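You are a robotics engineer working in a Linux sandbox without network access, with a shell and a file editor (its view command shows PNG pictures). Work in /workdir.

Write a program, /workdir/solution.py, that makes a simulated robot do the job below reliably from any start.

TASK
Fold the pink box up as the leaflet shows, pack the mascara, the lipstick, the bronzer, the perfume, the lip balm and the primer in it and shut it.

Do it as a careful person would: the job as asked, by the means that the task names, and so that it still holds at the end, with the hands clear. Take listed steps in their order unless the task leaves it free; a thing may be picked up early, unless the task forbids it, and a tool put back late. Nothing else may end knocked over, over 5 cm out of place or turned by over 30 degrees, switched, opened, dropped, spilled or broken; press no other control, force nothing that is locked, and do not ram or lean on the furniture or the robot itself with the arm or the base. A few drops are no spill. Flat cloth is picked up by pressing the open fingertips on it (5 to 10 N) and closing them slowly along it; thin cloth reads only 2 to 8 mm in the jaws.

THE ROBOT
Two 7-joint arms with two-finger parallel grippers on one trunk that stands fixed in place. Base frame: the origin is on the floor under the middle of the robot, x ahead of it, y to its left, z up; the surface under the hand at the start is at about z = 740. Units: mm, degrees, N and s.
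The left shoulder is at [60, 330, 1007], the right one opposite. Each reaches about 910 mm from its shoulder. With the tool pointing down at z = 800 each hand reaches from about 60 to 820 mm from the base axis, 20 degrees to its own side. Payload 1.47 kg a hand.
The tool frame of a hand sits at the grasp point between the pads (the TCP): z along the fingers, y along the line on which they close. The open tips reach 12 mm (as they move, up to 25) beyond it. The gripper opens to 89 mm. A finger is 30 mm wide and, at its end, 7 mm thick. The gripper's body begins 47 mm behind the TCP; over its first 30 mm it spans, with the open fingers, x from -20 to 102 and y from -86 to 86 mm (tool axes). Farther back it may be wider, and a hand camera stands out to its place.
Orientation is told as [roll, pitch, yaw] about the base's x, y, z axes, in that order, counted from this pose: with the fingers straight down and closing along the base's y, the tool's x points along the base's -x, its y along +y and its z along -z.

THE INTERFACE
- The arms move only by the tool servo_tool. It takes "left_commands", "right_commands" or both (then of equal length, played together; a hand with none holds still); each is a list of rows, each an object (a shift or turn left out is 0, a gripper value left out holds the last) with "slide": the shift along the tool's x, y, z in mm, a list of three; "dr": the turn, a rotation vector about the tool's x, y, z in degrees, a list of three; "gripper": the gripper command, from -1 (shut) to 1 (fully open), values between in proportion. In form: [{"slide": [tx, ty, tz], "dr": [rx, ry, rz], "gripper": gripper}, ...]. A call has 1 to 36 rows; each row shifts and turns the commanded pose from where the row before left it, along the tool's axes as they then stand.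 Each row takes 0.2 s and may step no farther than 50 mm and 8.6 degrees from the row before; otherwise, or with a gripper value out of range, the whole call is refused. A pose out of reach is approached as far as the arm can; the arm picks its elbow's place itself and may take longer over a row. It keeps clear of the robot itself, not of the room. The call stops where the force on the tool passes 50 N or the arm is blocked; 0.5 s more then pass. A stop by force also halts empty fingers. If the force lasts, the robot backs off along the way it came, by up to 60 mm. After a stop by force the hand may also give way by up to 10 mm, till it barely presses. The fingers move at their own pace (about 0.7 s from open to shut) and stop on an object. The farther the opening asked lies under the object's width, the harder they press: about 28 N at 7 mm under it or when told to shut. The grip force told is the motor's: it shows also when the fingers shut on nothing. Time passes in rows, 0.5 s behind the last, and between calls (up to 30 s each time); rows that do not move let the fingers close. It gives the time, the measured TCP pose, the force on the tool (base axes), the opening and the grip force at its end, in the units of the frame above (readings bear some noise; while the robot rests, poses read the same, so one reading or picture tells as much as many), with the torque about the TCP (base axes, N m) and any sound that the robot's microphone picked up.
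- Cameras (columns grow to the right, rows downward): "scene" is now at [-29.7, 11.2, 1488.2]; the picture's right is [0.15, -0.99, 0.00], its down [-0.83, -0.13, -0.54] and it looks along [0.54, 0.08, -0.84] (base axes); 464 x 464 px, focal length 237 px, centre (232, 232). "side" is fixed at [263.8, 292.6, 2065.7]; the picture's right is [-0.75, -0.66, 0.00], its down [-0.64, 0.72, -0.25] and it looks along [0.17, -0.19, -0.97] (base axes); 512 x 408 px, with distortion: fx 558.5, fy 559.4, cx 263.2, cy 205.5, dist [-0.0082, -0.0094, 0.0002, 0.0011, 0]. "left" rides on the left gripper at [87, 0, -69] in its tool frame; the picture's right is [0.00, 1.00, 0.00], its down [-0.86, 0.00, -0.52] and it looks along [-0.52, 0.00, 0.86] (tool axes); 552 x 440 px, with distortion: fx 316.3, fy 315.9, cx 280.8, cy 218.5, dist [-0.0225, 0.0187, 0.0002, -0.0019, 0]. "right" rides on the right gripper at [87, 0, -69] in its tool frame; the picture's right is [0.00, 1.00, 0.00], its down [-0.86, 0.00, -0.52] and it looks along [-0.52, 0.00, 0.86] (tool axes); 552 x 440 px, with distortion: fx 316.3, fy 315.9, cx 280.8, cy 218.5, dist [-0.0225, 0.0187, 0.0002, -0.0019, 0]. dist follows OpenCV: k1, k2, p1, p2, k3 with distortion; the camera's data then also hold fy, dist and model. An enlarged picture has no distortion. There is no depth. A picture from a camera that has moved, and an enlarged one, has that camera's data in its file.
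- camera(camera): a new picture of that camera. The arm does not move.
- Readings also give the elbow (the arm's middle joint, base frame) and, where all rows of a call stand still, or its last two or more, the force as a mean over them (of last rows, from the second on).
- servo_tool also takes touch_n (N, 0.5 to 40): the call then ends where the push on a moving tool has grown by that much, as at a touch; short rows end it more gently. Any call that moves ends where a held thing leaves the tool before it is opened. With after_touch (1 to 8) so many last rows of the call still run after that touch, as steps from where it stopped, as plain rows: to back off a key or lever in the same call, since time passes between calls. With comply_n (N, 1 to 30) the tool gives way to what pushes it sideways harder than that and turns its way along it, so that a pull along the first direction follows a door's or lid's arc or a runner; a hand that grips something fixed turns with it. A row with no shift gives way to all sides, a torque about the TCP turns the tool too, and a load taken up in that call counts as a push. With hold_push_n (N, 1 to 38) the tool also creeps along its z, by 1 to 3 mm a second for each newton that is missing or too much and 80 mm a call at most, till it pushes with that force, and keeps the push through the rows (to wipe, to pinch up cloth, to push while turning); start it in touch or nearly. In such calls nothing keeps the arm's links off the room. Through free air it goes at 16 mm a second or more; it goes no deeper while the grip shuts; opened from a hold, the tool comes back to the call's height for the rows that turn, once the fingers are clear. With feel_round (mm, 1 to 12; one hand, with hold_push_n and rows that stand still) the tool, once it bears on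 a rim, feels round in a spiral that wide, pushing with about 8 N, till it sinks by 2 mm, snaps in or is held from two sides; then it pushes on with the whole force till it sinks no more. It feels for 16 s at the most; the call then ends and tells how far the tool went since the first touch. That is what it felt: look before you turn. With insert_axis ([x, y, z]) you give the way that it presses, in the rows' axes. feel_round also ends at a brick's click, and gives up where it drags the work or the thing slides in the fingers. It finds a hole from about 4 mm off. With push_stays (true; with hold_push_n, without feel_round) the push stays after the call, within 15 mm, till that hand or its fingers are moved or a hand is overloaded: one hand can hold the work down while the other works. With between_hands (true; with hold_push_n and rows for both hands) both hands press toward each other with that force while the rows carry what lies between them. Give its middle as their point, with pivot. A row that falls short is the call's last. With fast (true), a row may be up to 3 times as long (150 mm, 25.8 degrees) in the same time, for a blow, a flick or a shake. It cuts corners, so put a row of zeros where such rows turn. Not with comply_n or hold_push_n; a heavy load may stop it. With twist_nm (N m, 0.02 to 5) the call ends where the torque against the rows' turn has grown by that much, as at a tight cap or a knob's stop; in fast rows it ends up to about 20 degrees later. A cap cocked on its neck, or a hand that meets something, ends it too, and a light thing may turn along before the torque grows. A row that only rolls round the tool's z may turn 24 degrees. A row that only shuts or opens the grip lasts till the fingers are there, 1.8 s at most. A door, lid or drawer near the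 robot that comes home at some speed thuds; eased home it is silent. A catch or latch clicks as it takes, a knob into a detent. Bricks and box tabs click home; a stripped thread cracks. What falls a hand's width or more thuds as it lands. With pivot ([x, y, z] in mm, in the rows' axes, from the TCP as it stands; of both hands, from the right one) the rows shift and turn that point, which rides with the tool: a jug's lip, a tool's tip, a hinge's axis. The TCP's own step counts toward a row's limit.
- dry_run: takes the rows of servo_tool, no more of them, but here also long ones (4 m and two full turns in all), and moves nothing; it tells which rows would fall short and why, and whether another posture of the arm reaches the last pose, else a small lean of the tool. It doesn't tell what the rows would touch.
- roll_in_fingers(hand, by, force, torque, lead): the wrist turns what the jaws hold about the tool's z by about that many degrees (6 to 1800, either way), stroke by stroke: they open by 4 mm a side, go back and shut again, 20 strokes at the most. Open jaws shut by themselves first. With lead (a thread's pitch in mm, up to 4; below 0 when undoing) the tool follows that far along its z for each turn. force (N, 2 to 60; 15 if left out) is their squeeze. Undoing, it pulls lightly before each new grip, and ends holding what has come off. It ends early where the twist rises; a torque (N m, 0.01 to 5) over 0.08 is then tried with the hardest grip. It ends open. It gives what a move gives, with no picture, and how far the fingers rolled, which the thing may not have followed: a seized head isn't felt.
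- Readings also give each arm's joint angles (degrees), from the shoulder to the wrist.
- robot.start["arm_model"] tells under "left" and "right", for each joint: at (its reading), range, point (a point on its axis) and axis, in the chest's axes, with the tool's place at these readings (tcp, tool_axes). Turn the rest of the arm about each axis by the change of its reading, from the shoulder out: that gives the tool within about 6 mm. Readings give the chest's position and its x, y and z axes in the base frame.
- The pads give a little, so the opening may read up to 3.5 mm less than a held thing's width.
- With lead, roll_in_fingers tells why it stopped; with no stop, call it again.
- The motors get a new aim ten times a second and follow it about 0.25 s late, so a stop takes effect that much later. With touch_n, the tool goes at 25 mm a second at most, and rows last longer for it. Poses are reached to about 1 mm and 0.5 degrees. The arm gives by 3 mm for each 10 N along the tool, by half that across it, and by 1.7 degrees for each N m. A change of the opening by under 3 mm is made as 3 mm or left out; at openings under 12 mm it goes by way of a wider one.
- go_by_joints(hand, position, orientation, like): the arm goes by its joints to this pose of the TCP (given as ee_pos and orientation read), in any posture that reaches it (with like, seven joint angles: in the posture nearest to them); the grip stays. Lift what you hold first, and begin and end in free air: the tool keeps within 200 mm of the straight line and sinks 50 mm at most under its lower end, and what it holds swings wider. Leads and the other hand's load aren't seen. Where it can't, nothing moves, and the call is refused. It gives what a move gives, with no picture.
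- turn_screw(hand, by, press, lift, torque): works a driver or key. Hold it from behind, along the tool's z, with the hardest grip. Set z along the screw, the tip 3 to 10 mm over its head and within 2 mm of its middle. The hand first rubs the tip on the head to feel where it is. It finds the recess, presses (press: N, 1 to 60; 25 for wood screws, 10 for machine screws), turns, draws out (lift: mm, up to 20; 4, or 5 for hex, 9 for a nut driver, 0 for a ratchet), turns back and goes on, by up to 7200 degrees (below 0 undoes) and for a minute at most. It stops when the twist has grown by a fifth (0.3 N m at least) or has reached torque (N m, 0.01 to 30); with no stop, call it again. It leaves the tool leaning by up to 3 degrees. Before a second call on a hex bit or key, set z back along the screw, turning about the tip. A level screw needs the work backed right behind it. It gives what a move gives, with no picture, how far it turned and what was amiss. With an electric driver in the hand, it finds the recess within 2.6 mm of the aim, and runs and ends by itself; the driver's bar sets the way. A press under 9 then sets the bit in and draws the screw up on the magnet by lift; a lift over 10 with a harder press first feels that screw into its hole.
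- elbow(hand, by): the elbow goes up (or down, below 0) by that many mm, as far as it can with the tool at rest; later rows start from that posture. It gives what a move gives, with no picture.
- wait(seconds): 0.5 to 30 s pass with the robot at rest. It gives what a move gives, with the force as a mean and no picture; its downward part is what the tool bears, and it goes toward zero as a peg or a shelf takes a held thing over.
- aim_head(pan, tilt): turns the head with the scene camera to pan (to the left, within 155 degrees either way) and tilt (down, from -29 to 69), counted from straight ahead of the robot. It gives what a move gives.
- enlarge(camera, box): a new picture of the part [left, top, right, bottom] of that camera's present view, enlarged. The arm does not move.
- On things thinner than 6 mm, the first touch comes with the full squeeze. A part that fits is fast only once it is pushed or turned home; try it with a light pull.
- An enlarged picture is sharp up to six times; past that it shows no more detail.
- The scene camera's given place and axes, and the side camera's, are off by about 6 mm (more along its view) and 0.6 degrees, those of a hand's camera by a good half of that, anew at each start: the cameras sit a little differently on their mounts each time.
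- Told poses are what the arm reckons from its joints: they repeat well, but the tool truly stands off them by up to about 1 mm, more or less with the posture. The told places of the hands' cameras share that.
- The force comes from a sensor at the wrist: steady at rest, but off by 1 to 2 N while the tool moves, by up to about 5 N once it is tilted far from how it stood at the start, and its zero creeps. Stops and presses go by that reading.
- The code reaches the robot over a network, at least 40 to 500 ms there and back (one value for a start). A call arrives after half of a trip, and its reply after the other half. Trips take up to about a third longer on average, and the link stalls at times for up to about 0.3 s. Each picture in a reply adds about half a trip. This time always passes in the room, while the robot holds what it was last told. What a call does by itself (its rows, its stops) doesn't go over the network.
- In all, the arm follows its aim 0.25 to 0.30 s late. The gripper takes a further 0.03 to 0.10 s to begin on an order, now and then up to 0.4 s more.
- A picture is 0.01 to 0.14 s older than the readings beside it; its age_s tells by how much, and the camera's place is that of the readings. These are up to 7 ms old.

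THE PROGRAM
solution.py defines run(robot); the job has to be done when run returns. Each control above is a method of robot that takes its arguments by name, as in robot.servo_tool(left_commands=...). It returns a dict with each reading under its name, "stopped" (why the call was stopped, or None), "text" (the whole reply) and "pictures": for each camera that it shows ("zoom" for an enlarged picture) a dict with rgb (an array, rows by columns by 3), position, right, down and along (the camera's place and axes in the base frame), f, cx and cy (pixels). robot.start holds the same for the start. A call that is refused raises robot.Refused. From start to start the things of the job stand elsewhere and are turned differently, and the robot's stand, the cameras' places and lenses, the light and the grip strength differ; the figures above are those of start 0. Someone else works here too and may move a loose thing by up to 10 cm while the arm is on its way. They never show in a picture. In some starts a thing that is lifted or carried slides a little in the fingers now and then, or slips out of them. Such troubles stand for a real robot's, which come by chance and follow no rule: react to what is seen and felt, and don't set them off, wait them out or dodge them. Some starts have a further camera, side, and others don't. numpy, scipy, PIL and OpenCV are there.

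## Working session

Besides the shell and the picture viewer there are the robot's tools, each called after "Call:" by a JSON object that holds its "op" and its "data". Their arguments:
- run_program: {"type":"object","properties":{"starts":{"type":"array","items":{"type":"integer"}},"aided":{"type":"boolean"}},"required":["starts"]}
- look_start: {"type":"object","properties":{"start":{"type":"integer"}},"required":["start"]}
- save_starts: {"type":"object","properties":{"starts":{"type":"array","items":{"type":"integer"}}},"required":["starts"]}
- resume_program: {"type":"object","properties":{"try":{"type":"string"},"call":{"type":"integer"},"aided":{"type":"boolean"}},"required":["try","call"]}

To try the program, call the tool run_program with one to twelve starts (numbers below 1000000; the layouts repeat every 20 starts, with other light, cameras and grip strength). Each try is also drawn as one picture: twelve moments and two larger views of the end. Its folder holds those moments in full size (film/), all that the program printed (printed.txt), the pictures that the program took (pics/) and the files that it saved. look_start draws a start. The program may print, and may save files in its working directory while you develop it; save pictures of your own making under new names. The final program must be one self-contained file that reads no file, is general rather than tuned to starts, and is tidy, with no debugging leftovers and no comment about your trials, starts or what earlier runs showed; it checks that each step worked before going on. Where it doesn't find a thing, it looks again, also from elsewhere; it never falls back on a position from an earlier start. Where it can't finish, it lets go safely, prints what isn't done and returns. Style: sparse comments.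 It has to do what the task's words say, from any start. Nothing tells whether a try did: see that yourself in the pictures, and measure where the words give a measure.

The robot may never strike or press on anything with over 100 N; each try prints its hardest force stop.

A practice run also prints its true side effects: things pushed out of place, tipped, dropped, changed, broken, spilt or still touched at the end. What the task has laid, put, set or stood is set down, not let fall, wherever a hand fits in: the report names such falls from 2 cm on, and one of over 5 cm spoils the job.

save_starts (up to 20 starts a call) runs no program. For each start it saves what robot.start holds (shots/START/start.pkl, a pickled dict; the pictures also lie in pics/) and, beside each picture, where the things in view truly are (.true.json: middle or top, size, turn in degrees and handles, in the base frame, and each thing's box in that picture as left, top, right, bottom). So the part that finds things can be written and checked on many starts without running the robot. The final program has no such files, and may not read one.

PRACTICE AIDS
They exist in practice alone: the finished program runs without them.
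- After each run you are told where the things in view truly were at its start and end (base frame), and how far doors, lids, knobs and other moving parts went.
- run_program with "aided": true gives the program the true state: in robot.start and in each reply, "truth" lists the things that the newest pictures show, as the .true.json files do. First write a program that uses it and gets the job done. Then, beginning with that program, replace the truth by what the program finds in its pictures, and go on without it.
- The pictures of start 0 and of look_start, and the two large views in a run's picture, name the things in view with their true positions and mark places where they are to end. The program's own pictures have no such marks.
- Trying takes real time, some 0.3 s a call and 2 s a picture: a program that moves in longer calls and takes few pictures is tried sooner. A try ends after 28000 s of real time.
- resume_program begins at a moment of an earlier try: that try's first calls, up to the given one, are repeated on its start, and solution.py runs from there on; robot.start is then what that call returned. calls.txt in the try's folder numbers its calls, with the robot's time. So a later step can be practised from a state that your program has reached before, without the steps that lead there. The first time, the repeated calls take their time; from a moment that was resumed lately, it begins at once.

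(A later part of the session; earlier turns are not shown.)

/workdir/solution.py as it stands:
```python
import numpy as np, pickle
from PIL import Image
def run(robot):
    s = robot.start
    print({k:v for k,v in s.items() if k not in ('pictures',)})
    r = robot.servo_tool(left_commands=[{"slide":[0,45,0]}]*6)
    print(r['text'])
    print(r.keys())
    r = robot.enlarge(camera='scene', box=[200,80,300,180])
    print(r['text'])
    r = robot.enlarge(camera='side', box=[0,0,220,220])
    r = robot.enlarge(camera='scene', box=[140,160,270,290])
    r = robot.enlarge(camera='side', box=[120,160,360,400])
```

View /workdir/runs/002_start0/film.png

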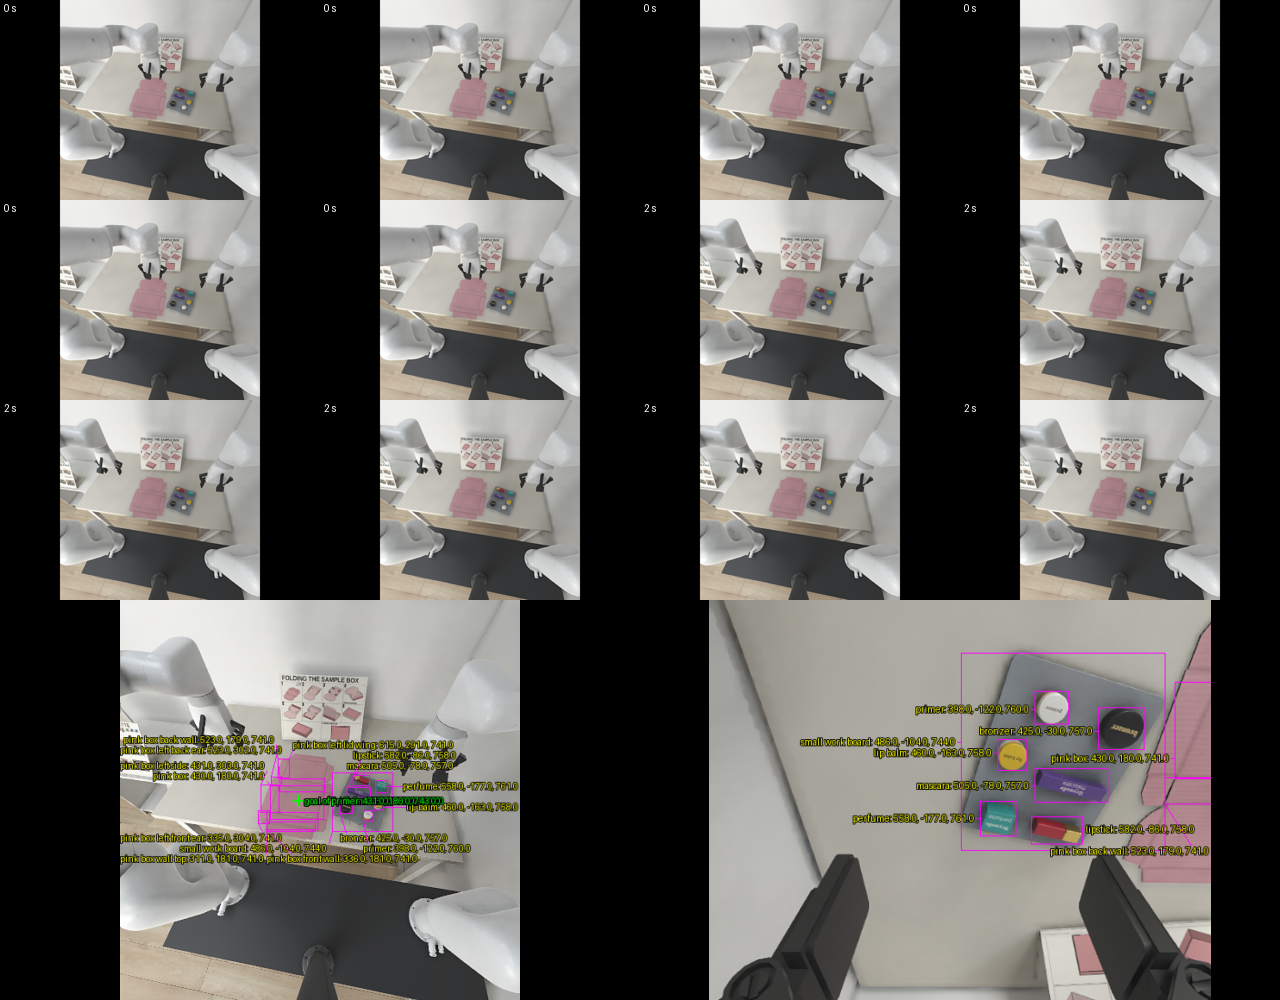

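View /workdir/runs/002_start0/pics/002_zoom.png

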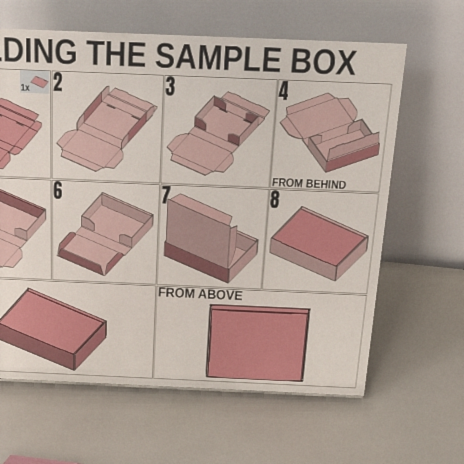

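View /workdir/runs/002_start0/pics/003_zoom.png

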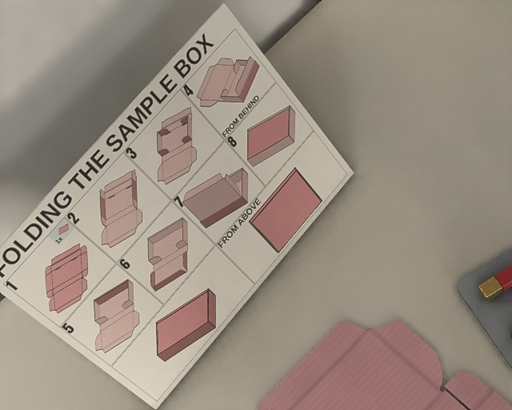

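View /workdir/runs/002_start0/pics/005_zoom.png

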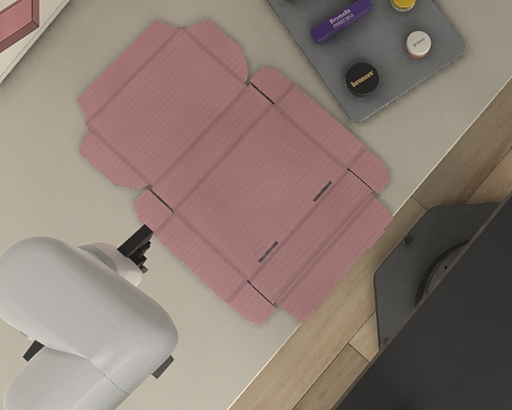

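```bash
cd /workdir; mkdir -p tools; cat > tools/ov.py <<'EOF'
import pickle, json, glob, numpy as np
from PIL import Image
ims=[]
for s in range(20):
    d=pickle.load(open(f'shots/{s}/start.pkl','rb'))
    th={}
    for f in glob.glob(f'shots/{s}/pics/*.true.json'):
        for t in json.load(open(f))['things']: th[t['name']]=t
    b=th.get('pink box'); w=th.get('small work board')
    print(s, list(d['pictures']), 'box',b and (b['centre'],b['size'],b['yaw']), 'board', w and (w['centre'],w['yaw']), d['head pan, tilt'], d['left_ee_pos'], d['right_ee_pos'])
    print('    ', {k:(v['centre'],v['size'],v['yaw']) for k,v in th.items() if not k.startswith('pink') and k!='small work board' and 'centre' in v and 'size' in v})
    ims.append(d['pictures']['scene']['rgb'])
ims=[np.array(Image.fromarray(i).resize((464,464)))[60:340,60:400] for i in ims]
M=np.vstack([np.hstack(ims[r*5:r*5+5]) for r in range(4)])
Image.fromarray(M).save('pics/all_scene.png')
EOF
python3 tools/ov.py
```

```text
0 ['scene', 'right', 'left', 'side'] box ([430.0, 180.0, 741.0], [203.0, 143.0, 3.0], -91.0) board ([486.0, -104.0, 744.0], -105.0) [8.8, 57.0] [444.5, 130.2, 1024.6] [406.7, -220.1, 1037.7]
     {'mascara': ([505.0, -78.0, 757.0], [96.0, 19.0, 19.0], -105.0), 'lipstick': ([582.0, -86.0, 758.0], [72.0, 20.0, 20.0], -105.0), 'bronzer': ([425.0, -30.0, 757.0], [48.0, 48.0, 18.0], -105.0), 'perfume': ([558.0, -177.0, 761.0], [42.0, 34.0, 26.0], -105.0), 'lip balm': ([460.0, -163.0, 758.0], [36.0, 36.0, 20.0], -105.0), 'primer': ([398.0, -122.0, 760.0], [34.0, 34.0, 24.0], -105.0)}
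1 ['scene', 'right', 'left', 'side'] box ([435.0, 164.0, 741.0], [203.0, 143.0, 3.0], -92.0) board ([484.0, -91.0, 744.0], -90.0) [2.3, 56.6] [446.9, 119.7, 1030.9] [431.6, -270.7, 1010.9]
     {'mascara': ([497.0, -62.0, 757.0], [96.0, 19.0, 19.0], -90.0), 'lipstick': ([573.0, -50.0, 758.0], [72.0, 20.0, 20.0], -90.0), 'bronzer': ([407.0, -35.0, 757.0], [48.0, 48.0, 18.0], -90.0), 'perfume': ([572.0, -144.0, 761.0], [42.0, 34.0, 26.0], -90.0), 'lip balm': ([474.0, -155.0, 758.0], [36.0, 36.0, 20.0], -90.0), 'primer': ([404.0, -131.0, 760.0], [34.0, 34.0, 24.0], -90.0)}
2 ['scene', 'right', 'left', 'side'] box ([483.0, 103.0, 741.0], [203.0, 143.0, 3.0], -93.0) board ([544.0, -150.0, 744.0], -87.0) [-4.3, 56.3] [440.5, 141.9, 1048.9] [465.9, -281.2, 1007.5]
     {'mascara': ([555.0, -119.0, 757.0], [96.0, 19.0, 19.0], -87.0), 'lipstick': ([630.0, -104.0, 758.0], [72.0, 20.0, 20.0], -87.0), 'bronzer': ([464.0, -98.0, 757.0], [48.0, 48.0, 18.0], -87.0), 'perfume': ([635.0, -198.0, 761.0], [42.0, 34.0, 26.0], -87.0), 'lip balm': ([537.0, -214.0, 758.0], [36.0, 36.0, 20.0], -87.0), 'primer': ([466.0, -194.0, 760.0], [34.0, 34.0, 24.0], -87.0)}
3 ['scene', 'right', 'left', 'side'] box ([484.0, 175.0, 741.0], [203.0, 143.0, 3.0], -80.0) board None [6.6, 57.4] [436.3, 153.3, 992.3] [492.6, -277.8, 975.0]
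     {'mascara': ([471.0, -51.0, 757.0], [96.0, 19.0, 19.0], -84.0), 'lipstick': ([546.0, -32.0, 758.0], [72.0, 20.0, 20.0], -84.0), 'bronzer': ([379.0, -34.0, 757.0], [48.0, 48.0, 18.0], -84.0), 'perfume': ([555.0, -125.0, 761.0], [42.0, 34.0, 26.0], -84.0), 'lip balm': ([458.0, -147.0, 758.0], [36.0, 36.0, 20.0], -84.0), 'primer': ([386.0, -130.0, 760.0], [34.0, 34.0, 24.0], -84.0)}
4 ['scene', 'right', 'left', 'side'] box ([521.0, 93.0, 741.0], [203.0, 143.0, 3.0], -107.0) board None [-9.5, 56.6] [441.4, 139.1, 1016.4] [378.8, -265.3, 1061.5]
     {'mascara': ([497.0, -135.0, 757.0], [96.0, 19.0, 19.0], -95.0), 'lipstick': ([573.0, -130.0, 758.0], [72.0, 20.0, 20.0], -95.0), 'bronzer': ([409.0, -101.0, 757.0], [48.0, 48.0, 18.0], -95.0), 'perfume': ([565.0, -224.0, 761.0], [42.0, 34.0, 26.0], -95.0), 'lip balm': ([466.0, -227.0, 758.0], [36.0, 36.0, 20.0], -95.0), 'primer': ([398.0, -196.0, 760.0], [34.0, 34.0, 24.0], -95.0)}
5 ['scene', 'right', 'left', 'side'] box ([494.0, 175.0, 741.0], [203.0, 143.0, 3.0], -73.0) board ([496.0, -136.0, 744.0], 124.0) [8.1, 52.2] [371.4, 122.0, 1069.4] [418.0, -198.6, 1076.6]
     {'mascara': ([503.0, -167.0, 757.0], [96.0, 19.0, 19.0], 124.0), 'lipstick': ([447.0, -220.0, 758.0], [72.0, 20.0, 20.0], 124.0), 'bronzer': ([592.0, -138.0, 757.0], [48.0, 48.0, 18.0], 124.0), 'perfume': ([394.0, -142.0, 761.0], [42.0, 34.0, 26.0], 124.0), 'lip balm': ([468.0, -77.0, 758.0], [36.0, 36.0, 20.0], 124.0), 'primer': ([539.0, -57.0, 760.0], [34.0, 34.0, 24.0], 124.0)}
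6 ['scene', 'right', 'left', 'side'] box ([509.0, 135.0, 741.0], [203.0, 143.0, 3.0], -99.0) board ([511.0, -176.0, 744.0], 170.0) [-5.3, 44.7] [446.5, 121.3, 994.0] [460.5, -270.0, 998.4]
     {'mascara': ([538.0, -193.0, 757.0], [96.0, 19.0, 19.0], 170.0), 'lipstick': ([537.0, -270.0, 758.0], [72.0, 20.0, 20.0], 170.0), 'bronzer': ([579.0, -109.0, 757.0], [48.0, 48.0, 18.0], 170.0), 'perfume': ([444.0, -254.0, 761.0], [42.0, 34.0, 26.0], 170.0), 'lip balm': ([449.0, -156.0, 758.0], [36.0, 36.0, 20.0], 170.0), 'primer': ([485.0, -91.0, 760.0], [34.0, 34.0, 24.0], 170.0)}
7 ['scene', 'right', 'left', 'side'] box ([481.0, 167.0, 741.0], [203.0, 143.0, 3.0], -92.0) board ([433.0, -77.0, 744.0], -92.0) [5.6, 57.9] [440.0, 143.2, 1019.6] [413.8, -206.7, 1027.0]
     {'mascara': ([446.0, -47.0, 757.0], [96.0, 19.0, 19.0], -92.0), 'lipstick': ([522.0, -37.0, 758.0], [72.0, 20.0, 20.0], -92.0), 'bronzer': ([356.0, -18.0, 757.0], [48.0, 48.0, 18.0], -92.0), 'perfume': ([519.0, -131.0, 761.0], [42.0, 34.0, 26.0], -92.0), 'lip balm': ([421.0, -140.0, 758.0], [36.0, 36.0, 20.0], -92.0), 'primer': ([351.0, -114.0, 760.0], [34.0, 34.0, 24.0], -92.0)}
8 ['scene', 'right', 'left', 'side'] box ([489.0, 184.0, 741.0], [203.0, 143.0, 3.0], -75.0) board ([454.0, -132.0, 744.0], -98.0) [1.0, 56.2] [448.3, 114.3, 1017.7] [429.3, -173.0, 1000.9]
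     {'mascara': ([470.0, -104.0, 757.0], [96.0, 19.0, 19.0], -98.0), 'lipstick': ([547.0, -104.0, 758.0], [72.0, 20.0, 20.0], -98.0), 'bronzer': ([385.0, -65.0, 757.0], [48.0, 48.0, 18.0], -98.0), 'perfume': ([533.0, -197.0, 761.0], [42.0, 34.0, 26.0], -98.0), 'lip balm': ([434.0, -194.0, 758.0], [36.0, 36.0, 20.0], -98.0), 'primer': ([369.0, -160.0, 760.0], [34.0, 34.0, 24.0], -98.0)}
9 ['scene', 'right', 'left', 'side'] box ([542.0, 125.0, 741.0], [203.0, 143.0, 3.0], -102.0) board ([487.0, -149.0, 744.0], 93.0) [-5.2, 54.4] [374.8, 112.8, 1071.2] [403.8, -226.6, 1080.9]
     {'mascara': ([477.0, -179.0, 757.0], [96.0, 19.0, 19.0], 93.0), 'lipstick': ([401.0, -195.0, 758.0], [72.0, 20.0, 20.0], 93.0), 'bronzer': ([568.0, -201.0, 757.0], [48.0, 48.0, 18.0], 93.0), 'perfume': ([397.0, -101.0, 761.0], [42.0, 34.0, 26.0], 93.0), 'lip balm': ([494.0, -84.0, 758.0], [36.0, 36.0, 20.0], 93.0), 'primer': ([565.0, -105.0, 760.0], [34.0, 34.0, 24.0], 93.0)}
10 ['scene', 'right', 'left', 'side'] box ([473.0, 173.0, 741.0], [203.0, 143.0, 3.0], -100.0) board None [3.8, 56.3] [421.9, 189.2, 1017.4] [431.7, -166.3, 1073.8]
     {'mascara': ([419.0, -107.0, 757.0], [96.0, 19.0, 19.0], -2.0), 'lipstick': ([409.0, -30.0, 758.0], [72.0, 20.0, 20.0], -2.0), 'bronzer': ([390.0, -196.0, 757.0], [48.0, 48.0, 18.0], -2.0), 'perfume': ([503.0, -33.0, 761.0], [42.0, 34.0, 26.0], -2.0), 'lip balm': ([512.0, -132.0, 758.0], [36.0, 36.0, 20.0], -2.0), 'primer': ([486.0, -201.0, 760.0], [34.0, 34.0, 24.0], -2.0)}
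11 ['scene', 'right', 'left', 'side'] box ([528.0, 175.0, 741.0], [203.0, 143.0, 3.0], -104.0) board ([536.0, -113.0, 744.0], -109.0) [2.6, 53.0] [369.4, 128.8, 1073.4] [421.8, -190.5, 1011.3]
     {'mascara': ([557.0, -89.0, 757.0], [96.0, 19.0, 19.0], -109.0), 'lipstick': ([633.0, -103.0, 758.0], [72.0, 20.0, 20.0], -109.0), 'bronzer': ([481.0, -35.0, 757.0], [48.0, 48.0, 18.0], -109.0), 'perfume': ([602.0, -192.0, 761.0], [42.0, 34.0, 26.0], -109.0), 'lip balm': ([506.0, -171.0, 758.0], [36.0, 36.0, 20.0], -109.0), 'primer': ([447.0, -125.0, 760.0], [34.0, 34.0, 24.0], -109.0)}
12 ['scene', 'right', 'left', 'side'] box ([556.0, 193.0, 741.0], [203.0, 143.0, 3.0], -89.0) board ([546.0, -127.0, 744.0], -149.0) [-3.6, 54.2] [435.0, 158.9, 997.5] [413.5, -208.1, 1039.8]
     {'mascara': ([578.0, -122.0, 757.0], [96.0, 19.0, 19.0], -149.0), 'lipstick': ([627.0, -182.0, 758.0], [72.0, 20.0, 20.0], -149.0), 'bronzer': ([555.0, -31.0, 757.0], [48.0, 48.0, 18.0], -149.0), 'perfume': ([546.0, -229.0, 761.0], [42.0, 34.0, 26.0], -149.0), 'lip balm': ([486.0, -151.0, 758.0], [36.0, 36.0, 20.0], -149.0), 'primer': ([471.0, -79.0, 760.0], [34.0, 34.0, 24.0], -149.0)}
13 ['scene', 'right', 'left', 'side'] box ([443.0, 120.0, 741.0], [203.0, 143.0, 3.0], -92.0) board None [-6.2, 58.0] [503.8, 82.9, 991.6] [419.4, -308.0, 1027.4]
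     {'mascara': ([431.0, -206.0, 757.0], [96.0, 19.0, 19.0], 152.0), 'lipstick': ([406.0, -279.0, 758.0], [72.0, 20.0, 20.0], 152.0), 'bronzer': ([497.0, -139.0, 757.0], [48.0, 48.0, 18.0], 152.0), 'perfume': ([323.0, -234.0, 761.0], [42.0, 34.0, 26.0], 152.0), 'lip balm': ([359.0, -142.0, 758.0], [36.0, 36.0, 20.0], 152.0), 'primer': ([413.0, -92.0, 760.0], [34.0, 34.0, 24.0], 152.0)}
14 ['scene', 'right', 'left', 'side'] box ([494.0, 153.0, 741.0], [203.0, 143.0, 3.0], -64.0) board None [4.1, 53.8] [431.8, 166.2, 1018.0] [409.9, -215.5, 1034.7]
     {'mascara': ([546.0, -103.0, 757.0], [96.0, 19.0, 19.0], -77.0), 'lipstick': ([617.0, -74.0, 758.0], [72.0, 20.0, 20.0], -77.0), 'bronzer': ([452.0, -97.0, 757.0], [48.0, 48.0, 18.0], -77.0), 'perfume': ([638.0, -166.0, 761.0], [42.0, 34.0, 26.0], -77.0), 'lip balm': ([545.0, -199.0, 758.0], [36.0, 36.0, 20.0], -77.0), 'primer': ([472.0, -191.0, 760.0], [34.0, 34.0, 24.0], -77.0)}
15 ['scene', 'right', 'left', 'side'] box ([480.0, 175.0, 741.0], [203.0, 143.0, 3.0], -87.0) board ([479.0, -105.0, 744.0], -175.0) [0.6, 54.7] [369.8, 128.6, 1077.5] [396.0, -239.1, 1024.3]
     {'mascara': ([510.0, -114.0, 757.0], [96.0, 19.0, 19.0], -175.0), 'lipstick': ([529.0, -189.0, 758.0], [72.0, 20.0, 20.0], -175.0), 'bronzer': ([528.0, -22.0, 757.0], [48.0, 48.0, 18.0], -175.0), 'perfume': ([435.0, -197.0, 761.0], [42.0, 34.0, 26.0], -175.0), 'lip balm': ([414.0, -100.0, 758.0], [36.0, 36.0, 20.0], -175.0), 'primer': ([432.0, -29.0, 760.0], [34.0, 34.0, 24.0], -175.0)}
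16 ['scene', 'right', 'left', 'side'] box ([431.0, 193.0, 741.0], [203.0, 143.0, 3.0], -101.0) board None [10.2, 56.7] [496.6, 214.1, 978.5] [429.5, -171.4, 1060.8]
     {'mascara': ([529.0, -129.0, 757.0], [96.0, 19.0, 19.0], 172.0), 'lipstick': ([530.0, -206.0, 758.0], [72.0, 20.0, 20.0], 172.0), 'bronzer': ([568.0, -44.0, 757.0], [48.0, 48.0, 18.0], 172.0), 'perfume': ([437.0, -192.0, 761.0], [42.0, 34.0, 26.0], 172.0), 'lip balm': ([439.0, -94.0, 758.0], [36.0, 36.0, 20.0], 172.0), 'primer': ([473.0, -28.0, 760.0], [34.0, 34.0, 24.0], 172.0)}
17 ['scene', 'right', 'left', 'side'] box ([495.0, 188.0, 741.0], [203.0, 143.0, 3.0], -106.0) board ([459.0, -123.0, 744.0], -108.0) [5.6, 58.3] [439.5, 146.3, 1003.2] [432.2, -165.2, 1000.1]
     {'mascara': ([480.0, -98.0, 757.0], [96.0, 19.0, 19.0], -108.0), 'lipstick': ([556.0, -110.0, 758.0], [72.0, 20.0, 20.0], -108.0), 'bronzer': ([402.0, -45.0, 757.0], [48.0, 48.0, 18.0], -108.0), 'perfume': ([526.0, -200.0, 761.0], [42.0, 34.0, 26.0], -108.0), 'lip balm': ([430.0, -180.0, 758.0], [36.0, 36.0, 20.0], -108.0), 'primer': ([371.0, -136.0, 760.0], [34.0, 34.0, 24.0], -108.0)}
18 ['scene', 'right', 'left', 'side'] box ([549.0, 172.0, 741.0], [203.0, 143.0, 3.0], -109.0) board ([547.0, -129.0, 744.0], -108.0) [4.7, 52.3] [438.2, 149.1, 990.4] [491.7, -266.6, 1023.6]
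     {'mascara': ([568.0, -104.0, 757.0], [96.0, 19.0, 19.0], -108.0), 'lipstick': ([644.0, -116.0, 758.0], [72.0, 20.0, 20.0], -108.0), 'bronzer': ([490.0, -52.0, 757.0], [48.0, 48.0, 18.0], -108.0), 'perfume': ([615.0, -205.0, 761.0], [42.0, 34.0, 26.0], -108.0), 'lip balm': ([518.0, -187.0, 758.0], [36.0, 36.0, 20.0], -108.0), 'primer': ([459.0, -143.0, 760.0], [34.0, 34.0, 24.0], -108.0)}
19 ['scene', 'right', 'left', 'side'] box ([455.0, 162.0, 741.0], [203.0, 143.0, 3.0], -58.0) board ([503.0, -135.0, 744.0], 9.0) [7.3, 56.6] [444.9, 127.5, 1058.0] [485.3, -223.9, 979.7]
     {'mascara': ([472.0, -128.0, 757.0], [96.0, 19.0, 19.0], 9.0), 'lipstick': ([447.0, -55.0, 758.0], [72.0, 20.0, 20.0], 9.0), 'bronzer': ([460.0, -221.0, 757.0], [48.0, 48.0, 18.0], 9.0), 'perfume': ([540.0, -40.0, 761.0], [42.0, 34.0, 26.0], 9.0), 'lip balm': ([568.0, -134.0, 758.0], [36.0, 36.0, 20.0], 9.0), 'primer': ([555.0, -207.0, 760.0], [34.0, 34.0, 24.0], 9.0)}
```

View /workdir/pics/all_scene.png

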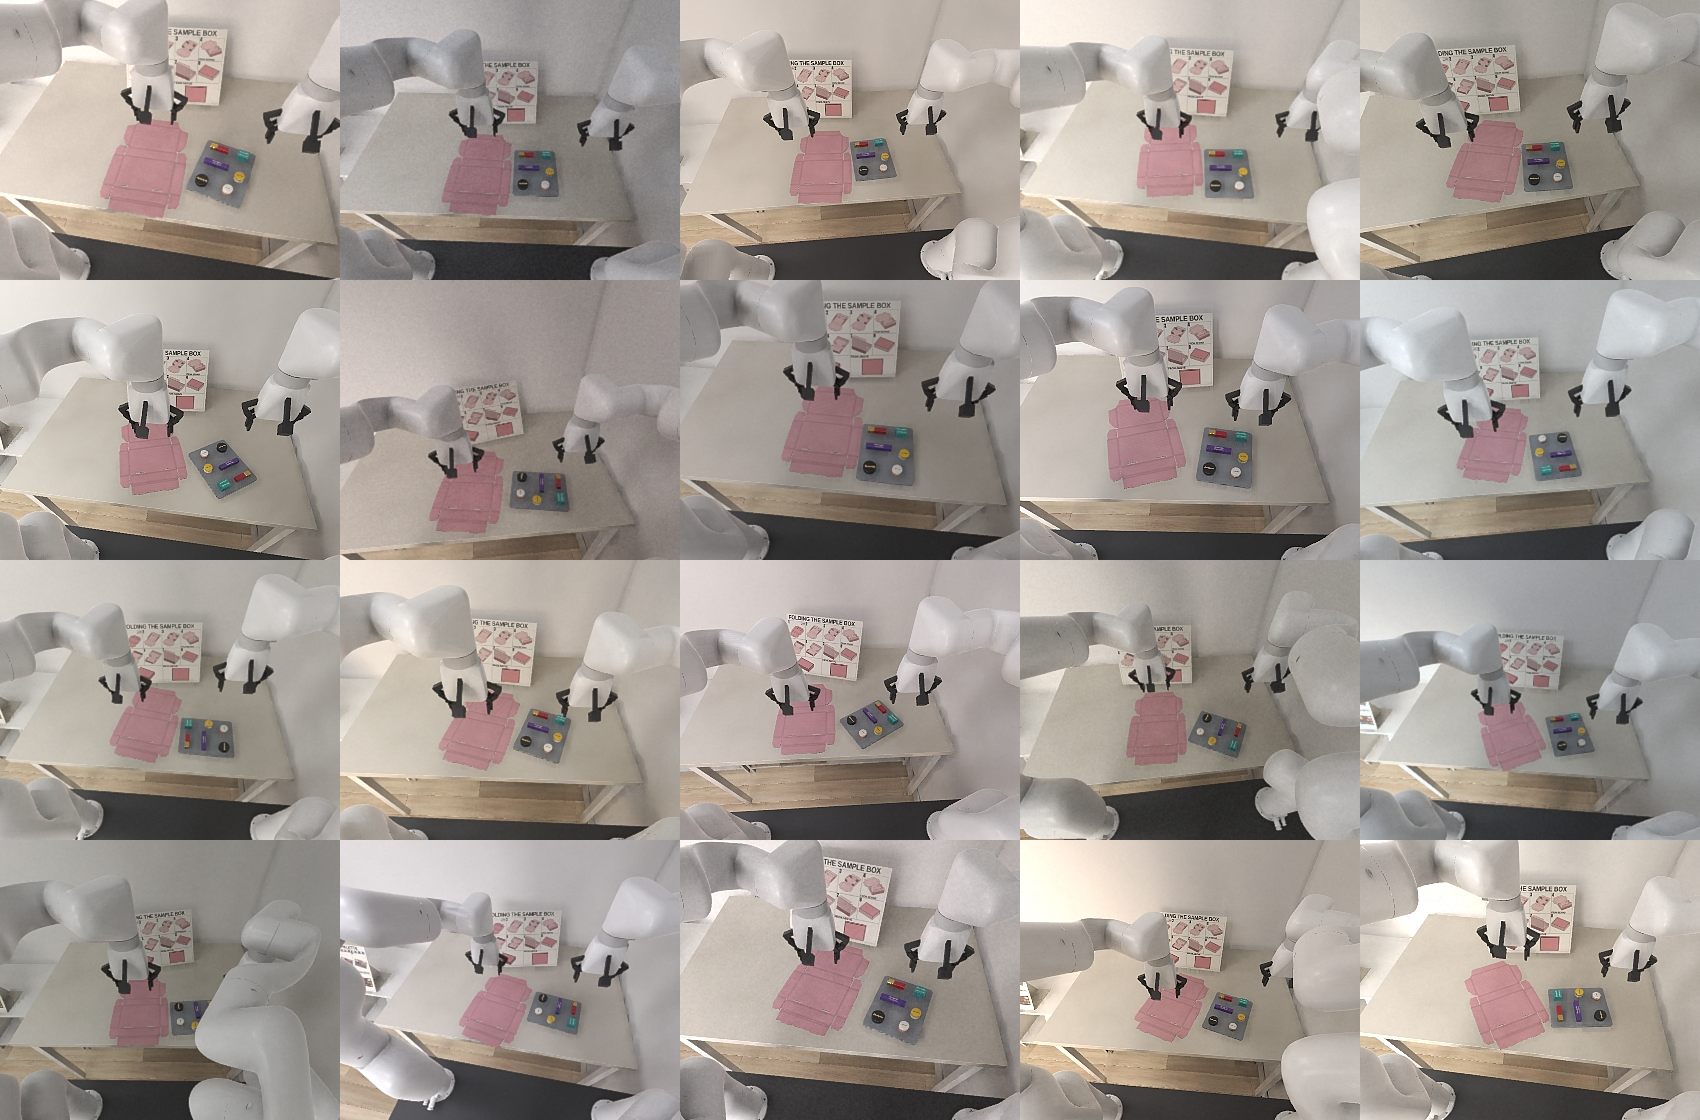

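```bash
cd /workdir; mkdir -p dev; cat > dev/lib0.py <<'EOF'
import numpy as np, cv2, time
from scipy.spatial.transform import Rotation as Rot, Slerp
R0 = np.diag([-1., 1., -1.])
def rpy(o): return Rot.from_euler('xyz', o, degrees=True).as_matrix() @ R0
def torpy(R): return Rot.from_matrix(R @ R0).as_euler('xyz', degrees=True)
def rot(axis, deg):
    a = np.array(axis, float)
    return Rot.from_rotvec(a / np.linalg.norm(a) * np.radians(deg)).as_matrix()
class Rig:
    def __init__(s, robot):
        s.robot = robot; s.r = robot.start
    def pose(s, h): return np.array(s.r[h + '_ee_pos'], float), rpy(s.r[h + '_orientation'])
    def rows(s, h, way, step=40, turn=8):
        p, R = s.pose(h); out = []
        for w in way:
            q, Q = np.array(w[0], float), w[1]
            g = w[2] if len(w) > 2 else None
            rv = Rot.from_matrix(R.T @ Q).as_rotvec()
            n = max(1, int(np.ceil(max(np.linalg.norm(q - p) / step, np.degrees(np.linalg.norm(rv)) / turn))))
            d = (q - p) / n
            for i in range(n):
                row = {'slide': (R.T @ d).tolist(), 'dr': np.degrees(rv / n).tolist()}
                if g is not None: row['gripper'] = g
                out.append(row); R = R @ Rot.from_rotvec(rv / n).as_matrix()
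            p = q
        return out
    def go(s, h, way, step=40, turn=8, **kw):
        rows = s.rows(h, way, step, turn)
        for i in range(0, len(rows), 36):
            s.r = s.robot.servo_tool(**{h + '_commands': rows[i:i + 36]}, **kw)
            if s.r['stopped']: print('stopped', s.r['stopped']); break
        return s.r
    def show(s, h, tag=''):
        r = s.r
        print(tag, h, r[h + '_ee_pos'], r[h + '_orientation'], 'F', r[h + '_wrist_force'], 'w', r[h + '_grip_width'], r[h + '_gripper_force'], 'J', r[h+'_joint angles'])
EOF
cat > dev/e1.py <<'EOF'
def run(robot):
    g = Rig(robot)
    g.go('right', [([400,-300,1040], rpy([0,0,0]))])
    # look at leaflet
    g.go('left', [([640,100,950], rpy([0,-25,0]))]); g.show('left')
    r = robot.camera(camera='left')
    print([t for t in r['truth']])
    for b in ([60,0,280,176],[260,0,480,176],[60,130,280,306],[260,130,480,306]):
        robot.enlarge(camera='left', box=b)
    g.go('left', [([560,180,1000], rpy([0,31,0]))]); g.show('left')
    r = robot.camera(camera='left')
    print([t for t in r['truth']])
    g.go('left', [([700,180,1000], rpy([0,31,0]))]); g.show('left')
    r = robot.camera(camera='left')
    print([t for t in r['truth']])
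EOF
cat dev/lib0.py dev/e1.py > solution.py
```

```text
(no output)
```

Call:
{"op": "run_program", "data": {"starts": [0], "aided": true}}

```text
start 0: the program ran to its end; ended at 7 s after 11 calls; force stops 0; side effects: none; picture: runs/003_start0/film.png
truly, at the start (base frame, mm): pink box middle [430.0, 180.0, 741.0], turned -91.0 degrees; mascara middle [505.0, -78.0, 757.0], turned -105.0 degrees; pink box inside top [431.0, 180.0, 743.0], turned -91.0 degrees; lipstick middle [582.0, -86.0, 758.0], turned -105.0 degrees; bronzer middle [425.0, -30.0, 757.0], turned -105.0 degrees; perfume middle [558.0, -177.0, 761.0], turned -105.0 degrees; lip balm middle [460.0, -163.0, 758.0], turned -105.0 degrees; primer middle [398.0, -122.0, 760.0], turned -105.0 degrees; pink box right side middle [428.0, 57.0, 741.0], turned to 0.0 degrees (shut 90.0, open 0.0); pink box back wall middle [523.0, 179.0, 741.0], turned to -0.0 degrees (shut 90.0, open 0.0); pink box right back ear middle [521.0, 56.0, 741.0], turned to 0.0 degrees (shut 90.0, open 0.0); pink box front wall middle [336.0, 181.0, 741.0], turned to -0.0 degrees (shut 90.0, open 0.0); pink box right front ear middle [333.0, 58.0, 741.0], turned to 0.0 degrees (shut 90.0, open 0.0); pink box wall top middle [311.0, 181.0, 741.0], turned to -0.0 degrees (shut 90.0, open 0.0); small work board middle [486.0, -104.0, 744.0], turned -105.0 degrees; pink box inner wall middle [287.0, 181.0, 741.0], turned to -0.0 degrees (shut 90.0, open 0.0)
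truly, at the end (base frame, mm): pink box middle [430.0, 180.0, 741.0], turned -91.0 degrees; mascara middle [505.0, -78.0, 757.0], turned -105.0 degrees; pink box inside top [431.0, 180.0, 743.0], turned -91.0 degrees; lipstick middle [582.0, -86.0, 758.0], turned -105.0 degrees; bronzer middle [425.0, -30.0, 757.0], turned -105.0 degrees; perfume middle [558.0, -177.0, 761.0], turned -105.0 degrees; lip balm middle [460.0, -163.0, 758.0], turned -105.0 degrees; primer middle [398.0, -122.0, 760.0], turned -105.0 degrees; pink box lid middle [611.0, 178.0, 741.0], turned to -0.0 degrees (shut 90.0, open 0.0); pink box back wall middle [523.0, 179.0, 741.0], turned to -0.0 degrees (shut 90.0, open 0.0); pink box lid flap middle [694.0, 177.0, 741.0], turned to 0.0 degrees (shut 90.0, open 0.0); pink box left lid wing middle [615.0, 291.0, 741.0], turned to 0.0 degrees (shut 90.0, open 0.0); pink box right lid wing middle [612.0, 65.0, 741.0], turned to 0.0 degrees (shut 90.0, open 0.0); pink box left back ear middle [523.0, 302.0, 741.0], turned to 0.0 degrees (shut 90.0, open 0.0); pink box right back ear middle [521.0, 56.0, 741.0], turned to 0.0 degrees (shut 90.0, open 0.0); pink box left side middle [431.0, 303.0, 741.0], turned to 0.0 degrees (shut 90.0, open 0.0)
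truly, parts that move: pink box right side turns from 90 (shut) to 0 (open) degrees: 0 at the start, 0 to 0 on the way, 0 at the end; pink box back wall turns from 90 (shut) to 0 (open) degrees: -0 at the start, -0 to -0 on the way, -0 at the end; pink box right back ear turns from 90 (shut) to 0 (open) degrees: 0 at the start, 0 to 0 on the way, 0 at the end; pink box front wall turns from 90 (shut) to 0 (open) degrees: -0 at the start, -0 to -0 on the way, -0 at the end; pink box right front ear turns from 90 (shut) to 0 (open) degrees: 0 at the start, 0 to 0 on the way, 0 at the end; pink box wall top turns from 90 (shut) to 0 (open) degrees: -0 at the start, -0 to -0 on the way, -0 at the end; pink box inner wall turns from 90 (shut) to 0 (open) degrees: -0 at the start, -0 to -0 on the way, -0 at the end; pink box lid turns from 90 (shut) to 0 (open) degrees: -0 at the start, -0 to -0 on the way, -0 at the end
[96.0, 19.0, 19.0], 'yaw': -105.0, 'tilt': 0, 'foot_top_z': [748.0, 767.0]}, {'name': 'pink box inside', 'top': [431.0, 180.0, 743.0], 'size': [176.0, 106.0], 'yaw': -91.0}, {'name': 'lipstick', 'centre': [582.0, -86.0, 758.0], 'size': [72.0, 20.0, 20.0], 'yaw': -105.0, 'tilt': 0, 'foot_top_z': [748.0, 768.0]}, {'name': 'bronzer', 'centre': [425.0, -30.0, 757.0], 'size': [48.0, 48.0, 18.0], 'yaw': -105.0, 'tilt': 0, 'foot_top_z': [748.0, 766.0]}, {'name': 'perfume', 'centre': [558.0, -177.0, 761.0], 'size': [42.0, 34.0, 26.0], 'yaw': -105.0, 'tilt': 0, 'foot_top_z': [748.0, 774.0]}, {'name': 'lip balm', 'centre': [460.0, -163.0, 758.0], 'size': [36.0, 36.0, 20.0], 'yaw': -105.0, 'tilt': 0, 'foot_top_z': [748.0, 768.0]}, {'name': 'primer', 'centre': [398.0, -122.0, 760.0], 'size': [34.0, 34.0, 24.0], 'yaw': -105.0, 'tilt': 0, 'foot_top_z': [748.0, 772.0]}, {'name':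 'pink box lid', 'centre': [611.0, 178.0, 741.0], 'moves': 'turns', 'axis': [-0.01, -1.0, 0.0], 'pivot': [544.0, 179.0, 741.0], 'now': -0.0, 'shut_open': [90.0, 0.0]}, {'name': 'pink box back wall', 'centre': [523.0, 179.0, 741.0], 'moves': 'turns', 'axis': [-0.01, -1.0, 0.0], 'pivot': [501.0, 179.0, 741.0], 'now': -0.0, 'shut_open': [90.0, 0.0]}, {'name': 'pink box lid flap', 'centre': [694.0, 177.0, 741.0], 'handles': [[704.0, 177.0, 741.0]], 'moves': 'turns', 'axis': [-0.01, -1.0, 0.0], 'pivot': [677.0, 178.0, 741.0], 'now': 0.0, 'shut_open': [90.0, 0.0]}, {'name': 'pink box left lid wing', 'centre': [615.0, 291.0, 741.0], 'handles': [[624.0, 302.0, 741.0]], 'moves': 'turns', 'axis': [1.0, -0.01, 0.0], 'pivot': [612.0, 275.0, 741.0], 'now': 0.0, 'shut_open': [90.0, 0.0]}, {'name': 'pink box right lid wing', 'centre': [612.0, 65.0, 741.0], 'handles': [[622.0, 54.0, 741.0]], 'moves': 'turns', 'axis': [-1.0, 0.01, 0.0], 'pivot': [610.0, 81.0, 741.0], 'now': 0.0, 'shut_open': [90.0, 0.0]}, {'name': 'pink box left back ear', 'centre': [523.0, 302.0, 741.0], 'handles': [[541.0, 293.0, 741.0]], 'moves': 'turns', 'axis': [-0.01, -1.0, 0.0], 'pivot': [499.0, 303.0, 741.0], 'now': 0.0, 'shut_open': [90.0, 0.0]}, {'name': 'pink box right back ear', 'centre': [521.0, 56.0, 741.0], 'handles': [[539.0, 60.0, 741.0]], 'moves': 'turns', 'axis': [-0.01, -1.0, 0.0], 'pivot': [497.0, 56.0, 741.0], 'now': 0.0, 'shut_open': [90.0, 0.0]}, {'name': 'pink box left side', 'centre': [431.0, 303.0, 741.0], 'moves': 'turns', 'axis': [1.0, -0.01, 0.0], 'pivot': [431.0, 281.0, 741.0], 'now': 0.0, 'shut_open': [90.0, 0.0]}]
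```

```bash
cd /workdir; ls runs/003_start0/pics; cat > tools/mont.py <<'EOF'
import sys, numpy as np
from PIL import Image
# usage: mont.py out cols scale files...
out=sys.argv[1]; cols=int(sys.argv[2]); sc=float(sys.argv[3]); fs=sys.argv[4:]
ims=[Image.open(f).convert('RGB') for f in fs]
ims=[i.resize((int(i.width*sc),int(i.height*sc)),Image.LANCZOS) for i in ims]
w=max(i.width for i in ims); h=max(i.height for i in ims)
M=Image.new('RGB',(w*cols,h*((len(ims)+cols-1)//cols)))
for k,i in enumerate(ims): M.paste(i,((k%cols)*w,(k//cols)*h))
M.save(out)
EOF
python3 tools/mont.py pics/m.png 3 1 runs/003_start0/pics/0{03,04,05,06,07,09,11}*.png
```

```text
000_left.json
000_left.png
000_right.json
000_right.png
000_scene.json
000_scene.png
000_side.json
000_side.png
003_left.json
003_left.png
004_zoom.json
004_zoom.png
005_zoom.json
005_zoom.png
006_zoom.json
006_zoom.png
007_zoom.json
007_zoom.png
010_left.json
010_left.png
012_left.json
012_left.pngTraceback (most recent call last):
  File "/workdir/tools/mont.py", line 5, in <module>
    ims=[Image.open(f).convert('RGB') for f in fs]
         ~~~~~~~~~~^^^
    fp = builtins.open(filename, "rb")
FileNotFoundError: [Errno 2] No such file or directory: 'runs/003_start0/pics/009*.png'
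```

View /workdir/pics/m.png

```text
The path /workdir/pics/m.png does not exist. Please provide a valid path.
```

```bash
cd /workdir; python3 tools/mont.py pics/m.png 3 1 runs/003_start0/pics/0{03,04,05,06,07,10,12}*.png
```

```text
(no output)
```

View /workdir/pics/m.png

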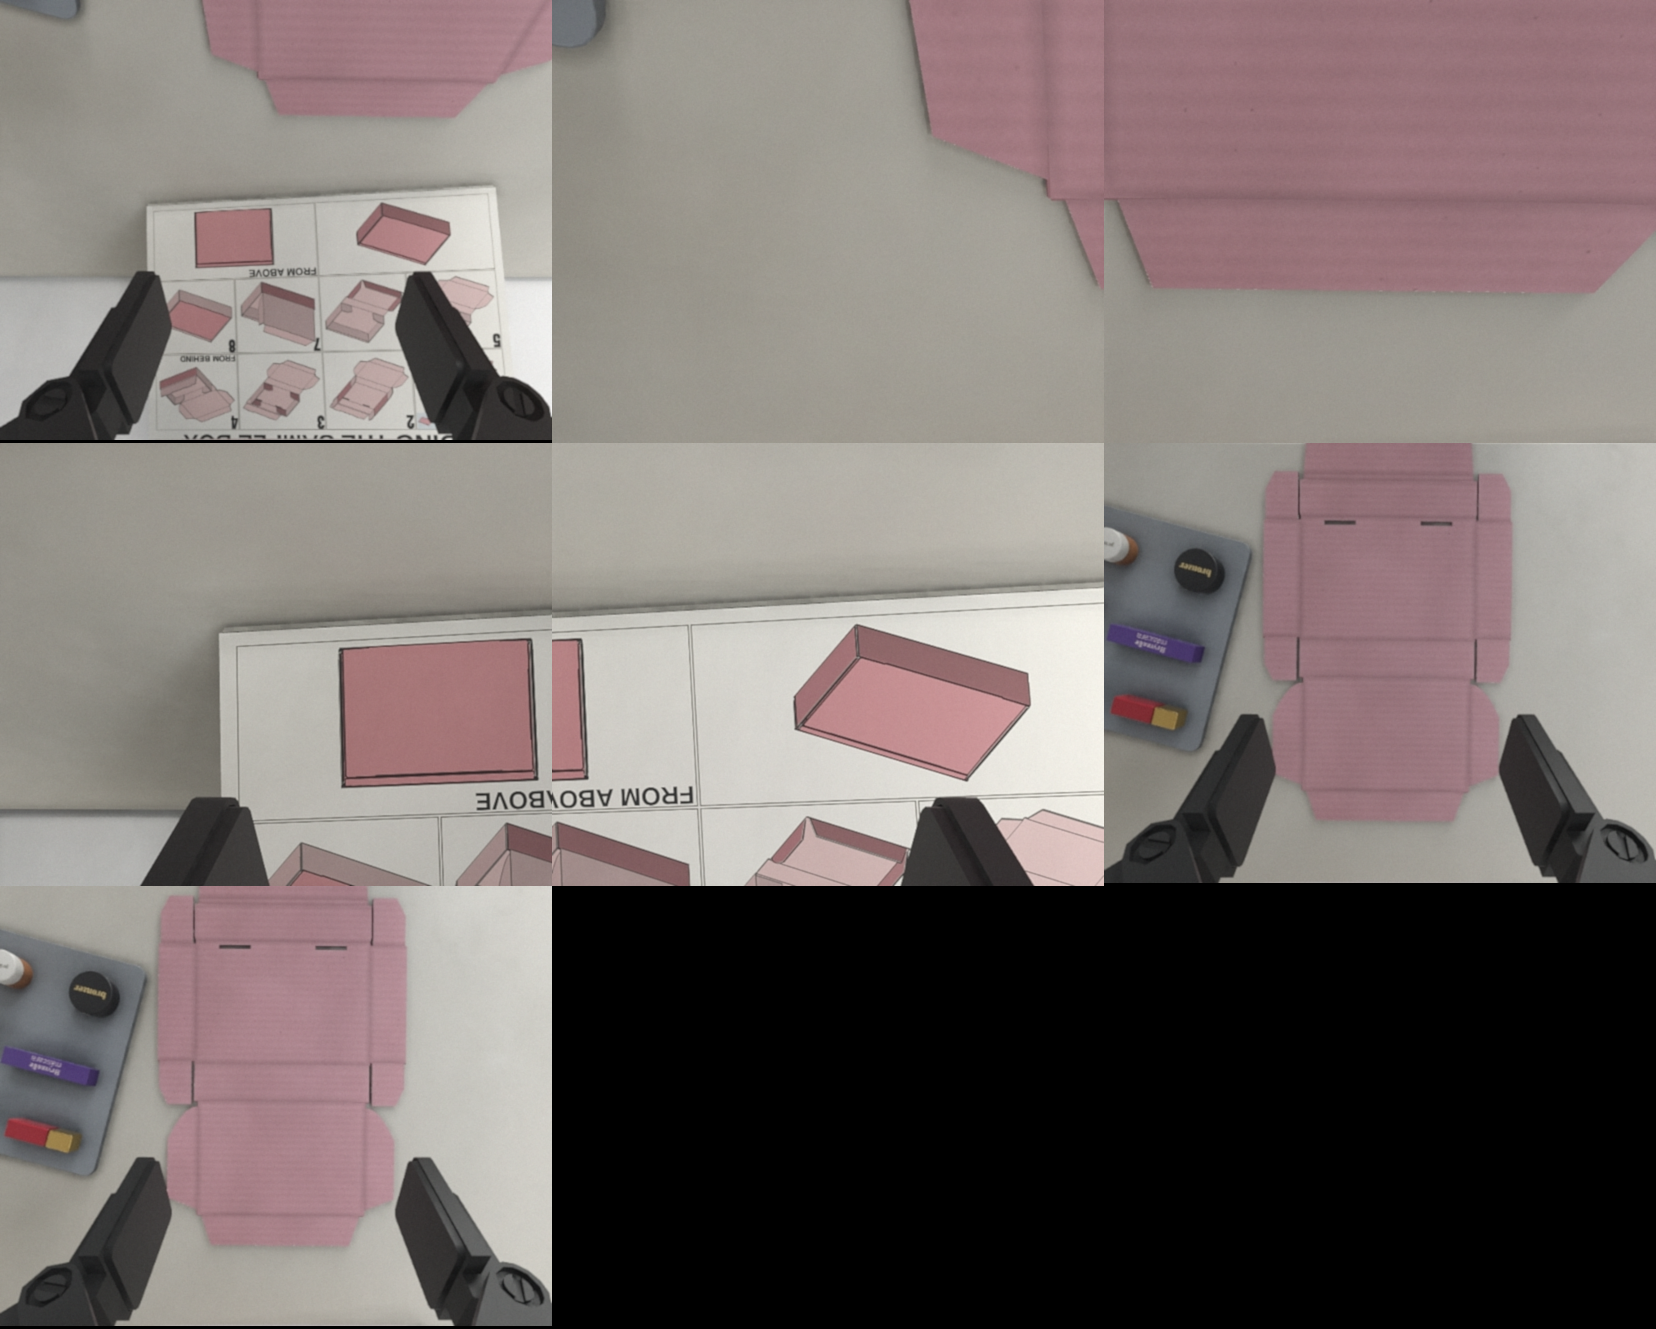

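```bash
cd /workdir; grep -a "^left\|stopped" runs/003_start0/printed.txt; cat > dev/e1.py <<'EOF'
def run(robot):
    g = Rig(robot)
    g.go('right', [([400,-300,1040], rpy([0,0,0]))])
    g.go('left', [([640,100,950], rpy([0,-48,0]))]); g.show('left')
    r = robot.camera(camera='left')
    for y in (140,215):
      for x in (140,240,340,440):
        robot.enlarge(camera='left', box=[x-10,y,x+100,y+88])
    g.go('left', [([450,180,950], rpy([0,25,0]))]); g.show('left')
    r = robot.camera(camera='left')
    robot.enlarge(camera='left', box=[80,20,280,180])
    robot.enlarge(camera='left', box=[260,20,460,180])
EOF
cat dev/lib0.py dev/e1.py > solution.py
```

```text
(no output)
```

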